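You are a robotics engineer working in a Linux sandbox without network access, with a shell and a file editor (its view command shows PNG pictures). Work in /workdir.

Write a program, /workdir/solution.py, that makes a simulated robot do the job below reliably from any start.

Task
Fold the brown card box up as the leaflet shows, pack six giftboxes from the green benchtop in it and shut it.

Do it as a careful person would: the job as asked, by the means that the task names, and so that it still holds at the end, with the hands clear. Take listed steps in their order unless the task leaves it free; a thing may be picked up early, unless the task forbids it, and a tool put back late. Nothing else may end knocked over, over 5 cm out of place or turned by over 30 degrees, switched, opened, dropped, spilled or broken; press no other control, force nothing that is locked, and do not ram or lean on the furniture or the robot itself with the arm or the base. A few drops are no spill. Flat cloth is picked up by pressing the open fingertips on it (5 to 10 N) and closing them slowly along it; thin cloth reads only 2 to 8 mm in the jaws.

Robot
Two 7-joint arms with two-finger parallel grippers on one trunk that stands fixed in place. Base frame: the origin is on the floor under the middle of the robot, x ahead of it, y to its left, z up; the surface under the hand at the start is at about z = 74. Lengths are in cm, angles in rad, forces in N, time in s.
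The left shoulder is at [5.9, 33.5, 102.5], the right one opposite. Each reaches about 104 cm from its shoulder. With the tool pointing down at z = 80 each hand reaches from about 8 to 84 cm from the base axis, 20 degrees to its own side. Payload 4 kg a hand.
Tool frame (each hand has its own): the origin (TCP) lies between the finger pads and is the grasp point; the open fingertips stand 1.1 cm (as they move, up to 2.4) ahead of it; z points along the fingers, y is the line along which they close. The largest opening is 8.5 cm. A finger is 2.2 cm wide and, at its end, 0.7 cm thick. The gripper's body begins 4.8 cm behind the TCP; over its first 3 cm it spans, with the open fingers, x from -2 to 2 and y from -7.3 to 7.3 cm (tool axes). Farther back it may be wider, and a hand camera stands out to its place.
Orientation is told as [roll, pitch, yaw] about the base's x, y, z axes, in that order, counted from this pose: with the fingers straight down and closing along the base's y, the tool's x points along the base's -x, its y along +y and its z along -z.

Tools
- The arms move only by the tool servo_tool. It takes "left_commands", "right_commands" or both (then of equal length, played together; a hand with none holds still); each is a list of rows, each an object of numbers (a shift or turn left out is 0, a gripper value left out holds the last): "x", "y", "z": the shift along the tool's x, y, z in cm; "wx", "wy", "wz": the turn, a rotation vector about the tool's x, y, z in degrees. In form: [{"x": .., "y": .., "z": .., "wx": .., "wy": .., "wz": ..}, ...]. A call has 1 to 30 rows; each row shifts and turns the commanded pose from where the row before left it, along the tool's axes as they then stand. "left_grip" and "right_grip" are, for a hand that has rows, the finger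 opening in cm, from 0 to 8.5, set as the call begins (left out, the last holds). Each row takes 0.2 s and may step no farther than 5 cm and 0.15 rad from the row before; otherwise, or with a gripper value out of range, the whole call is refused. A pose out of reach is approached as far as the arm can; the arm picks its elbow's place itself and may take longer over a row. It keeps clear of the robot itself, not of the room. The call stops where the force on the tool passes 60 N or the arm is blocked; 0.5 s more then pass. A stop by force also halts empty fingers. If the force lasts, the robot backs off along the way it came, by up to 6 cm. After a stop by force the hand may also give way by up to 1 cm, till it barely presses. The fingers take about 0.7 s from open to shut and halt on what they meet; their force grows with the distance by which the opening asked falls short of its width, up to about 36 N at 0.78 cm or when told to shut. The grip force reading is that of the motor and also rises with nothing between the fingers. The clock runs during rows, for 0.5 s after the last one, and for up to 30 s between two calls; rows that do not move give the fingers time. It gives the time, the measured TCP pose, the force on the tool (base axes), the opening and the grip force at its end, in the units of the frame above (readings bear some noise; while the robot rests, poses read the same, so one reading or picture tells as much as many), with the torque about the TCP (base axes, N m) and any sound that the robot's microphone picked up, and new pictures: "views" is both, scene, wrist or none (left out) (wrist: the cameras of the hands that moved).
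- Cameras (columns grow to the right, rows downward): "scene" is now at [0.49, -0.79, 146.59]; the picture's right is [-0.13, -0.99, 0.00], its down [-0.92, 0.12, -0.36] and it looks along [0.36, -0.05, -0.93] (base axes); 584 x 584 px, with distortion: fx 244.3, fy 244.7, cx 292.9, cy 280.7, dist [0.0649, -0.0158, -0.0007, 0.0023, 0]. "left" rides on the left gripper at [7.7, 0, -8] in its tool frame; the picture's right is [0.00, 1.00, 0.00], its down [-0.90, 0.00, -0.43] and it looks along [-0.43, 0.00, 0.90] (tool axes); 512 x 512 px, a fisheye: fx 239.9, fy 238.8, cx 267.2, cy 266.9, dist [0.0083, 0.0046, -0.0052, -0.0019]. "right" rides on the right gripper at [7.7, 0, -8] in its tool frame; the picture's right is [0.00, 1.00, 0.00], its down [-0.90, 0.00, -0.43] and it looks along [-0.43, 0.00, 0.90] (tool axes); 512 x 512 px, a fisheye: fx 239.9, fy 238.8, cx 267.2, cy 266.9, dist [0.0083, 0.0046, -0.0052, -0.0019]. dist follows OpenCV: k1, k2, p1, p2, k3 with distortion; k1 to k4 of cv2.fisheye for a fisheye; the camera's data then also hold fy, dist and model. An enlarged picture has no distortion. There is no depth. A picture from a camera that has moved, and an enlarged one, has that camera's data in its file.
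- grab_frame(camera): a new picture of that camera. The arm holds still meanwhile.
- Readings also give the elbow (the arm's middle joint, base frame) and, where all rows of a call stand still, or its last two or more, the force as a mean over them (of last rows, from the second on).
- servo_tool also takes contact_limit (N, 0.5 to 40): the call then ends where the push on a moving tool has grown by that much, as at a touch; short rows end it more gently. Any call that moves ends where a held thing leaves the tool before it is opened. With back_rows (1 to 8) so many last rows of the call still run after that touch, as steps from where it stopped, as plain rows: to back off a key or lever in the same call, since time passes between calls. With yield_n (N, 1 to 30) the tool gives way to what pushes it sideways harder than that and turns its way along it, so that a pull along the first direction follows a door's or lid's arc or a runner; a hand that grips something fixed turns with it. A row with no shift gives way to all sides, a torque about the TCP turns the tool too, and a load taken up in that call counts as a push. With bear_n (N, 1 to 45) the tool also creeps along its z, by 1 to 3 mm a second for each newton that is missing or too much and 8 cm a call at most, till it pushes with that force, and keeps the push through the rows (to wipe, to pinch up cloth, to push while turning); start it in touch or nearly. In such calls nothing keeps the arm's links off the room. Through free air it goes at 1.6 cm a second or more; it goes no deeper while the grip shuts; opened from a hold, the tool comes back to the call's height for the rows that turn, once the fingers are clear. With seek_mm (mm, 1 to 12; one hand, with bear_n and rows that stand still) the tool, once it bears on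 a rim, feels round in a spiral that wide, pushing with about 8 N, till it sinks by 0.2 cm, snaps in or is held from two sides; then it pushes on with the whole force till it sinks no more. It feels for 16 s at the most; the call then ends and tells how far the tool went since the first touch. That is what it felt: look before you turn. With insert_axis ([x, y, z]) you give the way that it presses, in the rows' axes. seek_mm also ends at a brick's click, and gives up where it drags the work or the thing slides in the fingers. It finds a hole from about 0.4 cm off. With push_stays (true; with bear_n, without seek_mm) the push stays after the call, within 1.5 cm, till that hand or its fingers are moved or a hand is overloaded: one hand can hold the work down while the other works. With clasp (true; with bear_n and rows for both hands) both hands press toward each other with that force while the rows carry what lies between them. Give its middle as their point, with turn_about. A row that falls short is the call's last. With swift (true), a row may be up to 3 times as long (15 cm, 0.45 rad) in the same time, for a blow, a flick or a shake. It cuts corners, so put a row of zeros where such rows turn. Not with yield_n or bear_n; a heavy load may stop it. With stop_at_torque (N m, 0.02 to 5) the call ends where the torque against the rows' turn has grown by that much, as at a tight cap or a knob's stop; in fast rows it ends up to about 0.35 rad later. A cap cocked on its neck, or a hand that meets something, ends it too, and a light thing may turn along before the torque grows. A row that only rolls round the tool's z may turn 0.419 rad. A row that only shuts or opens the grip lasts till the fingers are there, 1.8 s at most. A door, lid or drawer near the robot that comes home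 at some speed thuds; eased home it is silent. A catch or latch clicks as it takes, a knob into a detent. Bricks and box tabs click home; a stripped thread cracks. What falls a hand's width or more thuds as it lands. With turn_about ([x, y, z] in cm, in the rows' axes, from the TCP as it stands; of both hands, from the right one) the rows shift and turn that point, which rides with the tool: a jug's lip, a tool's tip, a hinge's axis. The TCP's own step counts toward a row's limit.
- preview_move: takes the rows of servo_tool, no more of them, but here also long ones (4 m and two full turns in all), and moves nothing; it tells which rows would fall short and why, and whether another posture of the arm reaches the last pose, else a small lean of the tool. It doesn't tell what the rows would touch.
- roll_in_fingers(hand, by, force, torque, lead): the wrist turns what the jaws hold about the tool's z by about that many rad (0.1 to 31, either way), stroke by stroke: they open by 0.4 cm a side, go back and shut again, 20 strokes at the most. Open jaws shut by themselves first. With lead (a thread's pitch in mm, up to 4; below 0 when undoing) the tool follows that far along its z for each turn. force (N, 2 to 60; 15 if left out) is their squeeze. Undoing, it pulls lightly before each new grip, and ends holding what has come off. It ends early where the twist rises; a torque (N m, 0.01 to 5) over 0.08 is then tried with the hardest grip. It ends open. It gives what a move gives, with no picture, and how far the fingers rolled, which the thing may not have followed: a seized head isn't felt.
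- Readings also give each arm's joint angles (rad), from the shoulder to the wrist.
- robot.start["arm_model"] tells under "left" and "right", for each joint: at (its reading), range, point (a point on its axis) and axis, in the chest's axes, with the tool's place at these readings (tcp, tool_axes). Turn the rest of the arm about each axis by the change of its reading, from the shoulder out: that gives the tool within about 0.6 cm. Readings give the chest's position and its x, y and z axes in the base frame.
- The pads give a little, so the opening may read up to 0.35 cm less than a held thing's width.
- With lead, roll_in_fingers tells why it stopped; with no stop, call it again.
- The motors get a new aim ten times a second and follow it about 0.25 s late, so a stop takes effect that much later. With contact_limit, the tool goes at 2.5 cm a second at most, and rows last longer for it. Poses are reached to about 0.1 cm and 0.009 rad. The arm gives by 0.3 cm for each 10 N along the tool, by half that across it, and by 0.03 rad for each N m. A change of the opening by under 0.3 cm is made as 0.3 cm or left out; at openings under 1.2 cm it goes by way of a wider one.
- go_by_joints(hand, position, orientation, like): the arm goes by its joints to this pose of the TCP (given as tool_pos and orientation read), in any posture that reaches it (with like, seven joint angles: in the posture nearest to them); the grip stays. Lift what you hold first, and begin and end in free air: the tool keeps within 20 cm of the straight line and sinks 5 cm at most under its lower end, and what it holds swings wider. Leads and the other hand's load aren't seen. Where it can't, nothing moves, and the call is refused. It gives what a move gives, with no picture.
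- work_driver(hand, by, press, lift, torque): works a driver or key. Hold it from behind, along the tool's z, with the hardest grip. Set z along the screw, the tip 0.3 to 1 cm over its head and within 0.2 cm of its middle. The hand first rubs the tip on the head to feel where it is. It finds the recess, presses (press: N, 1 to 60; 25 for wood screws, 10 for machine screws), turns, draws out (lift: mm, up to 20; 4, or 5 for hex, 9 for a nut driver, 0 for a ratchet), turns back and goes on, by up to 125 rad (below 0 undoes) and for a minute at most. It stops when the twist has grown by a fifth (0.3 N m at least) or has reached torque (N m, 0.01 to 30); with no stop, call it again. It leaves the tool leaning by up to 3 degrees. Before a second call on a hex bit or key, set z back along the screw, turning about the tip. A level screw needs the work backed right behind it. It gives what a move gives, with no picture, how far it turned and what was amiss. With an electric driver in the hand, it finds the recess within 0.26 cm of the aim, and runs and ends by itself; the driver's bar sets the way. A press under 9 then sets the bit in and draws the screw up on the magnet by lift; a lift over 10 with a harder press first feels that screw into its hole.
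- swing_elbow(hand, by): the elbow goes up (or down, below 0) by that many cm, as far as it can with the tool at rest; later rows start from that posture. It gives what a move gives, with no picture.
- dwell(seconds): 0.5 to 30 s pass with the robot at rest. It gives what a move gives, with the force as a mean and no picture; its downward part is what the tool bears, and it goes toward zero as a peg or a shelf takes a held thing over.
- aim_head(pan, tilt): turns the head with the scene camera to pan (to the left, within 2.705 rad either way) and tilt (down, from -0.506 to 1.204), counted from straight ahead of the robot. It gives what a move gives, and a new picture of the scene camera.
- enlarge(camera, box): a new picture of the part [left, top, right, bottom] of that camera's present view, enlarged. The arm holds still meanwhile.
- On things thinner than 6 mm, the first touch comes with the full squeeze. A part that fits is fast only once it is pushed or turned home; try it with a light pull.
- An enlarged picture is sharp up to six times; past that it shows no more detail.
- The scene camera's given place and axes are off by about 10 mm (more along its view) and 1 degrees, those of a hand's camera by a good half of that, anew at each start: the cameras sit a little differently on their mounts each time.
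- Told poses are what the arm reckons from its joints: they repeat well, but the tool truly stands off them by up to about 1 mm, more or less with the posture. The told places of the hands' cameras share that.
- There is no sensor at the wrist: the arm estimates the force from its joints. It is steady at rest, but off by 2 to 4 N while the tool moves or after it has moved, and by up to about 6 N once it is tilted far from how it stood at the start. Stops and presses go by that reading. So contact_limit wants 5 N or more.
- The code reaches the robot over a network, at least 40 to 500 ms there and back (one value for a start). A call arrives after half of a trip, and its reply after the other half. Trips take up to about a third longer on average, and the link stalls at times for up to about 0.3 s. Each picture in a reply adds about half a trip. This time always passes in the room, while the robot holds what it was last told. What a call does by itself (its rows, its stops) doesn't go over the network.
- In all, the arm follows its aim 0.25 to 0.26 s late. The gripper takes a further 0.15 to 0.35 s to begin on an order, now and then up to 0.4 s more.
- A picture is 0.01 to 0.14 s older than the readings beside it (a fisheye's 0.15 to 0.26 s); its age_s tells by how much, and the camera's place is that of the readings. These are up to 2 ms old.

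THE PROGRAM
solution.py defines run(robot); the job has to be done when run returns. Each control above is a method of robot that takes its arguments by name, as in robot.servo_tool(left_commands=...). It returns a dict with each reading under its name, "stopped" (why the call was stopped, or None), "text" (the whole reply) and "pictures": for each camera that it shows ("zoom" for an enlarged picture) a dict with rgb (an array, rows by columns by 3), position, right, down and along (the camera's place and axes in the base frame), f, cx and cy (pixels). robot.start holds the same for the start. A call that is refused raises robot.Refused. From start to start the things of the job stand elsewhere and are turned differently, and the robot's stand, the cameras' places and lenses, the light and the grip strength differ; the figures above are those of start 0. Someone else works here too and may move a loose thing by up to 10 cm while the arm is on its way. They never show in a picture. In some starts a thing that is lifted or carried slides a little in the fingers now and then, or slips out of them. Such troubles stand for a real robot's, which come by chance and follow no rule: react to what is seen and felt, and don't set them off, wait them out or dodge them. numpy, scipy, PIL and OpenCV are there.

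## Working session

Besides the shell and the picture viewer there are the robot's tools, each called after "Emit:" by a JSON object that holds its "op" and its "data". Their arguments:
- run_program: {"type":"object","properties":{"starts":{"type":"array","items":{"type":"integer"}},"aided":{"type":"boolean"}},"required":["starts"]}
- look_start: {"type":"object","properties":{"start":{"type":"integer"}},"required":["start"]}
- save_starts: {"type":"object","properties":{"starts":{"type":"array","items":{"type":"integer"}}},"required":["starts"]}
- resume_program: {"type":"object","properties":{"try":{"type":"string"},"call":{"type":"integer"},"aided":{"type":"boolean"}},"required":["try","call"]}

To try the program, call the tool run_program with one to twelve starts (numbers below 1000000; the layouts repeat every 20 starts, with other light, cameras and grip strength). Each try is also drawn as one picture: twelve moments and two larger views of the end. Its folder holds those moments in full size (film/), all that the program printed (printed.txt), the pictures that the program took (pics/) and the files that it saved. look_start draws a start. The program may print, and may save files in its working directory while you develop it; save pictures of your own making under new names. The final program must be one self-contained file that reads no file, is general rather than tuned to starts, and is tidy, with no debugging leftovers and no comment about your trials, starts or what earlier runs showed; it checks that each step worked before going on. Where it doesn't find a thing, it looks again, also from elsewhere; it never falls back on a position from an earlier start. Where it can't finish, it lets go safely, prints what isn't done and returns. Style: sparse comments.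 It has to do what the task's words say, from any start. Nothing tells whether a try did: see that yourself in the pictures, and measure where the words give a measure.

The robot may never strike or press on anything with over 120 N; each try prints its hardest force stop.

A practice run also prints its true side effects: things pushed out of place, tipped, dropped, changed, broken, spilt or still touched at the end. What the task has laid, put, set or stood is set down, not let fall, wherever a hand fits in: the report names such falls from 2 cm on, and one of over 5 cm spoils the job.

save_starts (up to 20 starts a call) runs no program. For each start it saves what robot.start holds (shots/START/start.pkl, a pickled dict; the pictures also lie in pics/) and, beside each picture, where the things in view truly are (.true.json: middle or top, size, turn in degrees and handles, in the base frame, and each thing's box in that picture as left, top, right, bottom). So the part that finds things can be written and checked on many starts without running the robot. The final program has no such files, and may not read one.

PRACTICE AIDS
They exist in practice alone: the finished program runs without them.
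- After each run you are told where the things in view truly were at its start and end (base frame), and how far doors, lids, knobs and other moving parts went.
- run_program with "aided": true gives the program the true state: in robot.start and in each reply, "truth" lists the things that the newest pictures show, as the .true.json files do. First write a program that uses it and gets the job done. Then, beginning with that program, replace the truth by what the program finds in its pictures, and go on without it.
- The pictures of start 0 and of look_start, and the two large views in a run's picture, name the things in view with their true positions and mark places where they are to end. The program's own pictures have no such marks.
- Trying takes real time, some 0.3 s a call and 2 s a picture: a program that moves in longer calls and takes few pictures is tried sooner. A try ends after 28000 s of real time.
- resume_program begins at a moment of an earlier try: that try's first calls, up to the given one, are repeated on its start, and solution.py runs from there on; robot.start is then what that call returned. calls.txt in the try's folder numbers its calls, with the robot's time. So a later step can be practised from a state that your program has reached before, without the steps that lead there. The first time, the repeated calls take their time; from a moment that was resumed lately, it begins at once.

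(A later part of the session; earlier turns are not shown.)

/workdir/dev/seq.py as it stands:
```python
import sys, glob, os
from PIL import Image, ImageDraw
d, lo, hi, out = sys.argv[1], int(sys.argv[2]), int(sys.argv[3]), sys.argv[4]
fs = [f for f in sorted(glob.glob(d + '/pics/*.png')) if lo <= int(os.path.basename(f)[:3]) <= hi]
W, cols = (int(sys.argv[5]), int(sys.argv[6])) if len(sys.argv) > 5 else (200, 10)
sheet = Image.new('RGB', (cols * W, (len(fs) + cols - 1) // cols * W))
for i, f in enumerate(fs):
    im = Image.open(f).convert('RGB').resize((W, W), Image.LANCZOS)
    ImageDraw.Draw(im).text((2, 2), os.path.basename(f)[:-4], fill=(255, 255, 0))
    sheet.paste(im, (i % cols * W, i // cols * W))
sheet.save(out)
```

View /tmp/contents.png

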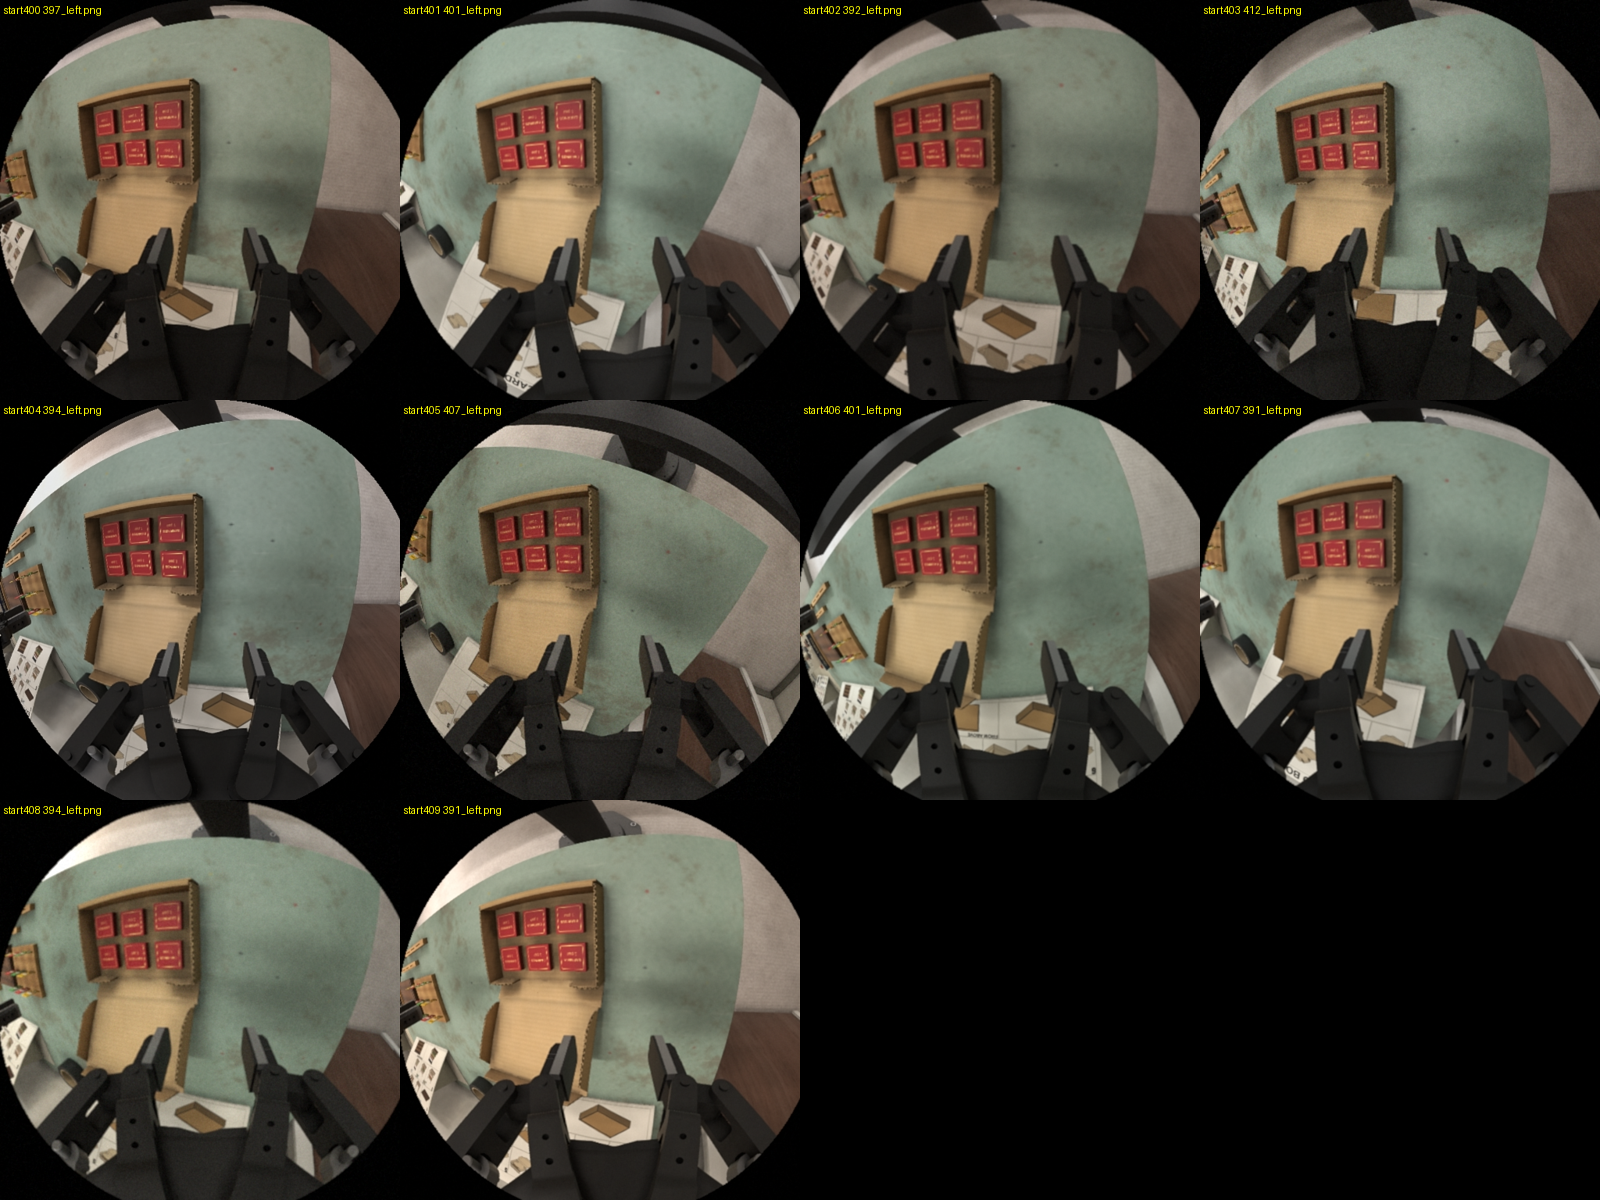

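```bash
cd /workdir && cmp solution.py dev/final_v5.py && echo same && wc -l solution.py && python3 dev/seq.py runs/086_start403 385 412 /tmp/s.png 300 6; ls runs | tail -12
```

```text
same
1373 solution.py
084_start312
085_start312
086_start400
086_start401
086_start402
086_start403
086_start404
086_start405
086_start406
086_start407
086_start408
086_start409
```

View /tmp/s.png

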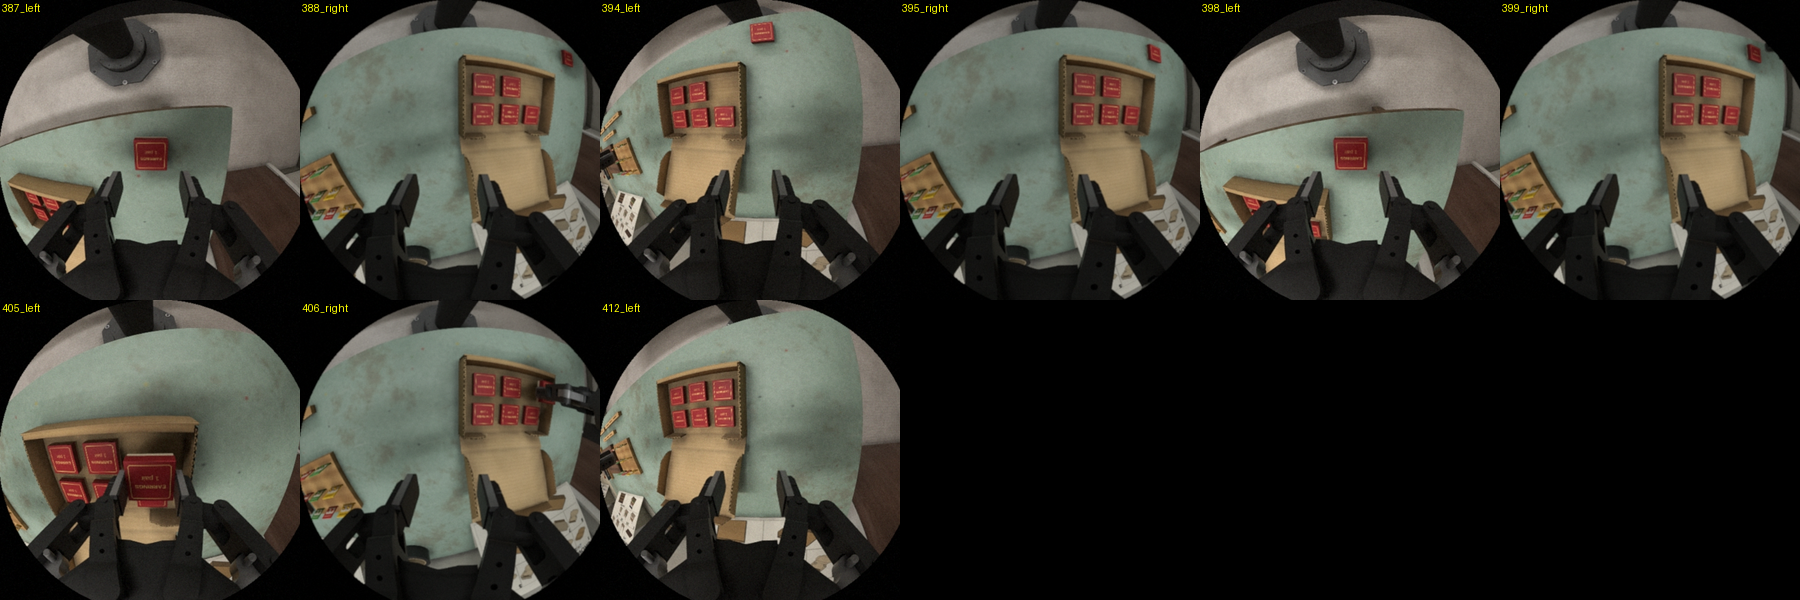

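```bash
cd /workdir && sed -n 380,415p runs/086_start403/calls.txt | cut -c1-220; cat runs/086_start403/printed.txt | head
```

```text
380 714.1 s servo_tool
381 716.4 s servo_tool
382 718.2 s servo_tool
383 720.5 s servo_tool
384 722.1 s servo_tool
385 723.2 s servo_tool
386 724.4 s servo_tool
387 725.4 s servo_tool
388 726.4 s servo_tool
389 727.5 s servo_tool
390 728.9 s servo_tool
391 730.1 s servo_tool
392 734.2 s servo_tool
393 737.6 s servo_tool
394 739.8 s servo_tool
395 743.3 s servo_tool
396 743.4 s grab_frame
397 743.6 s grab_frame
```

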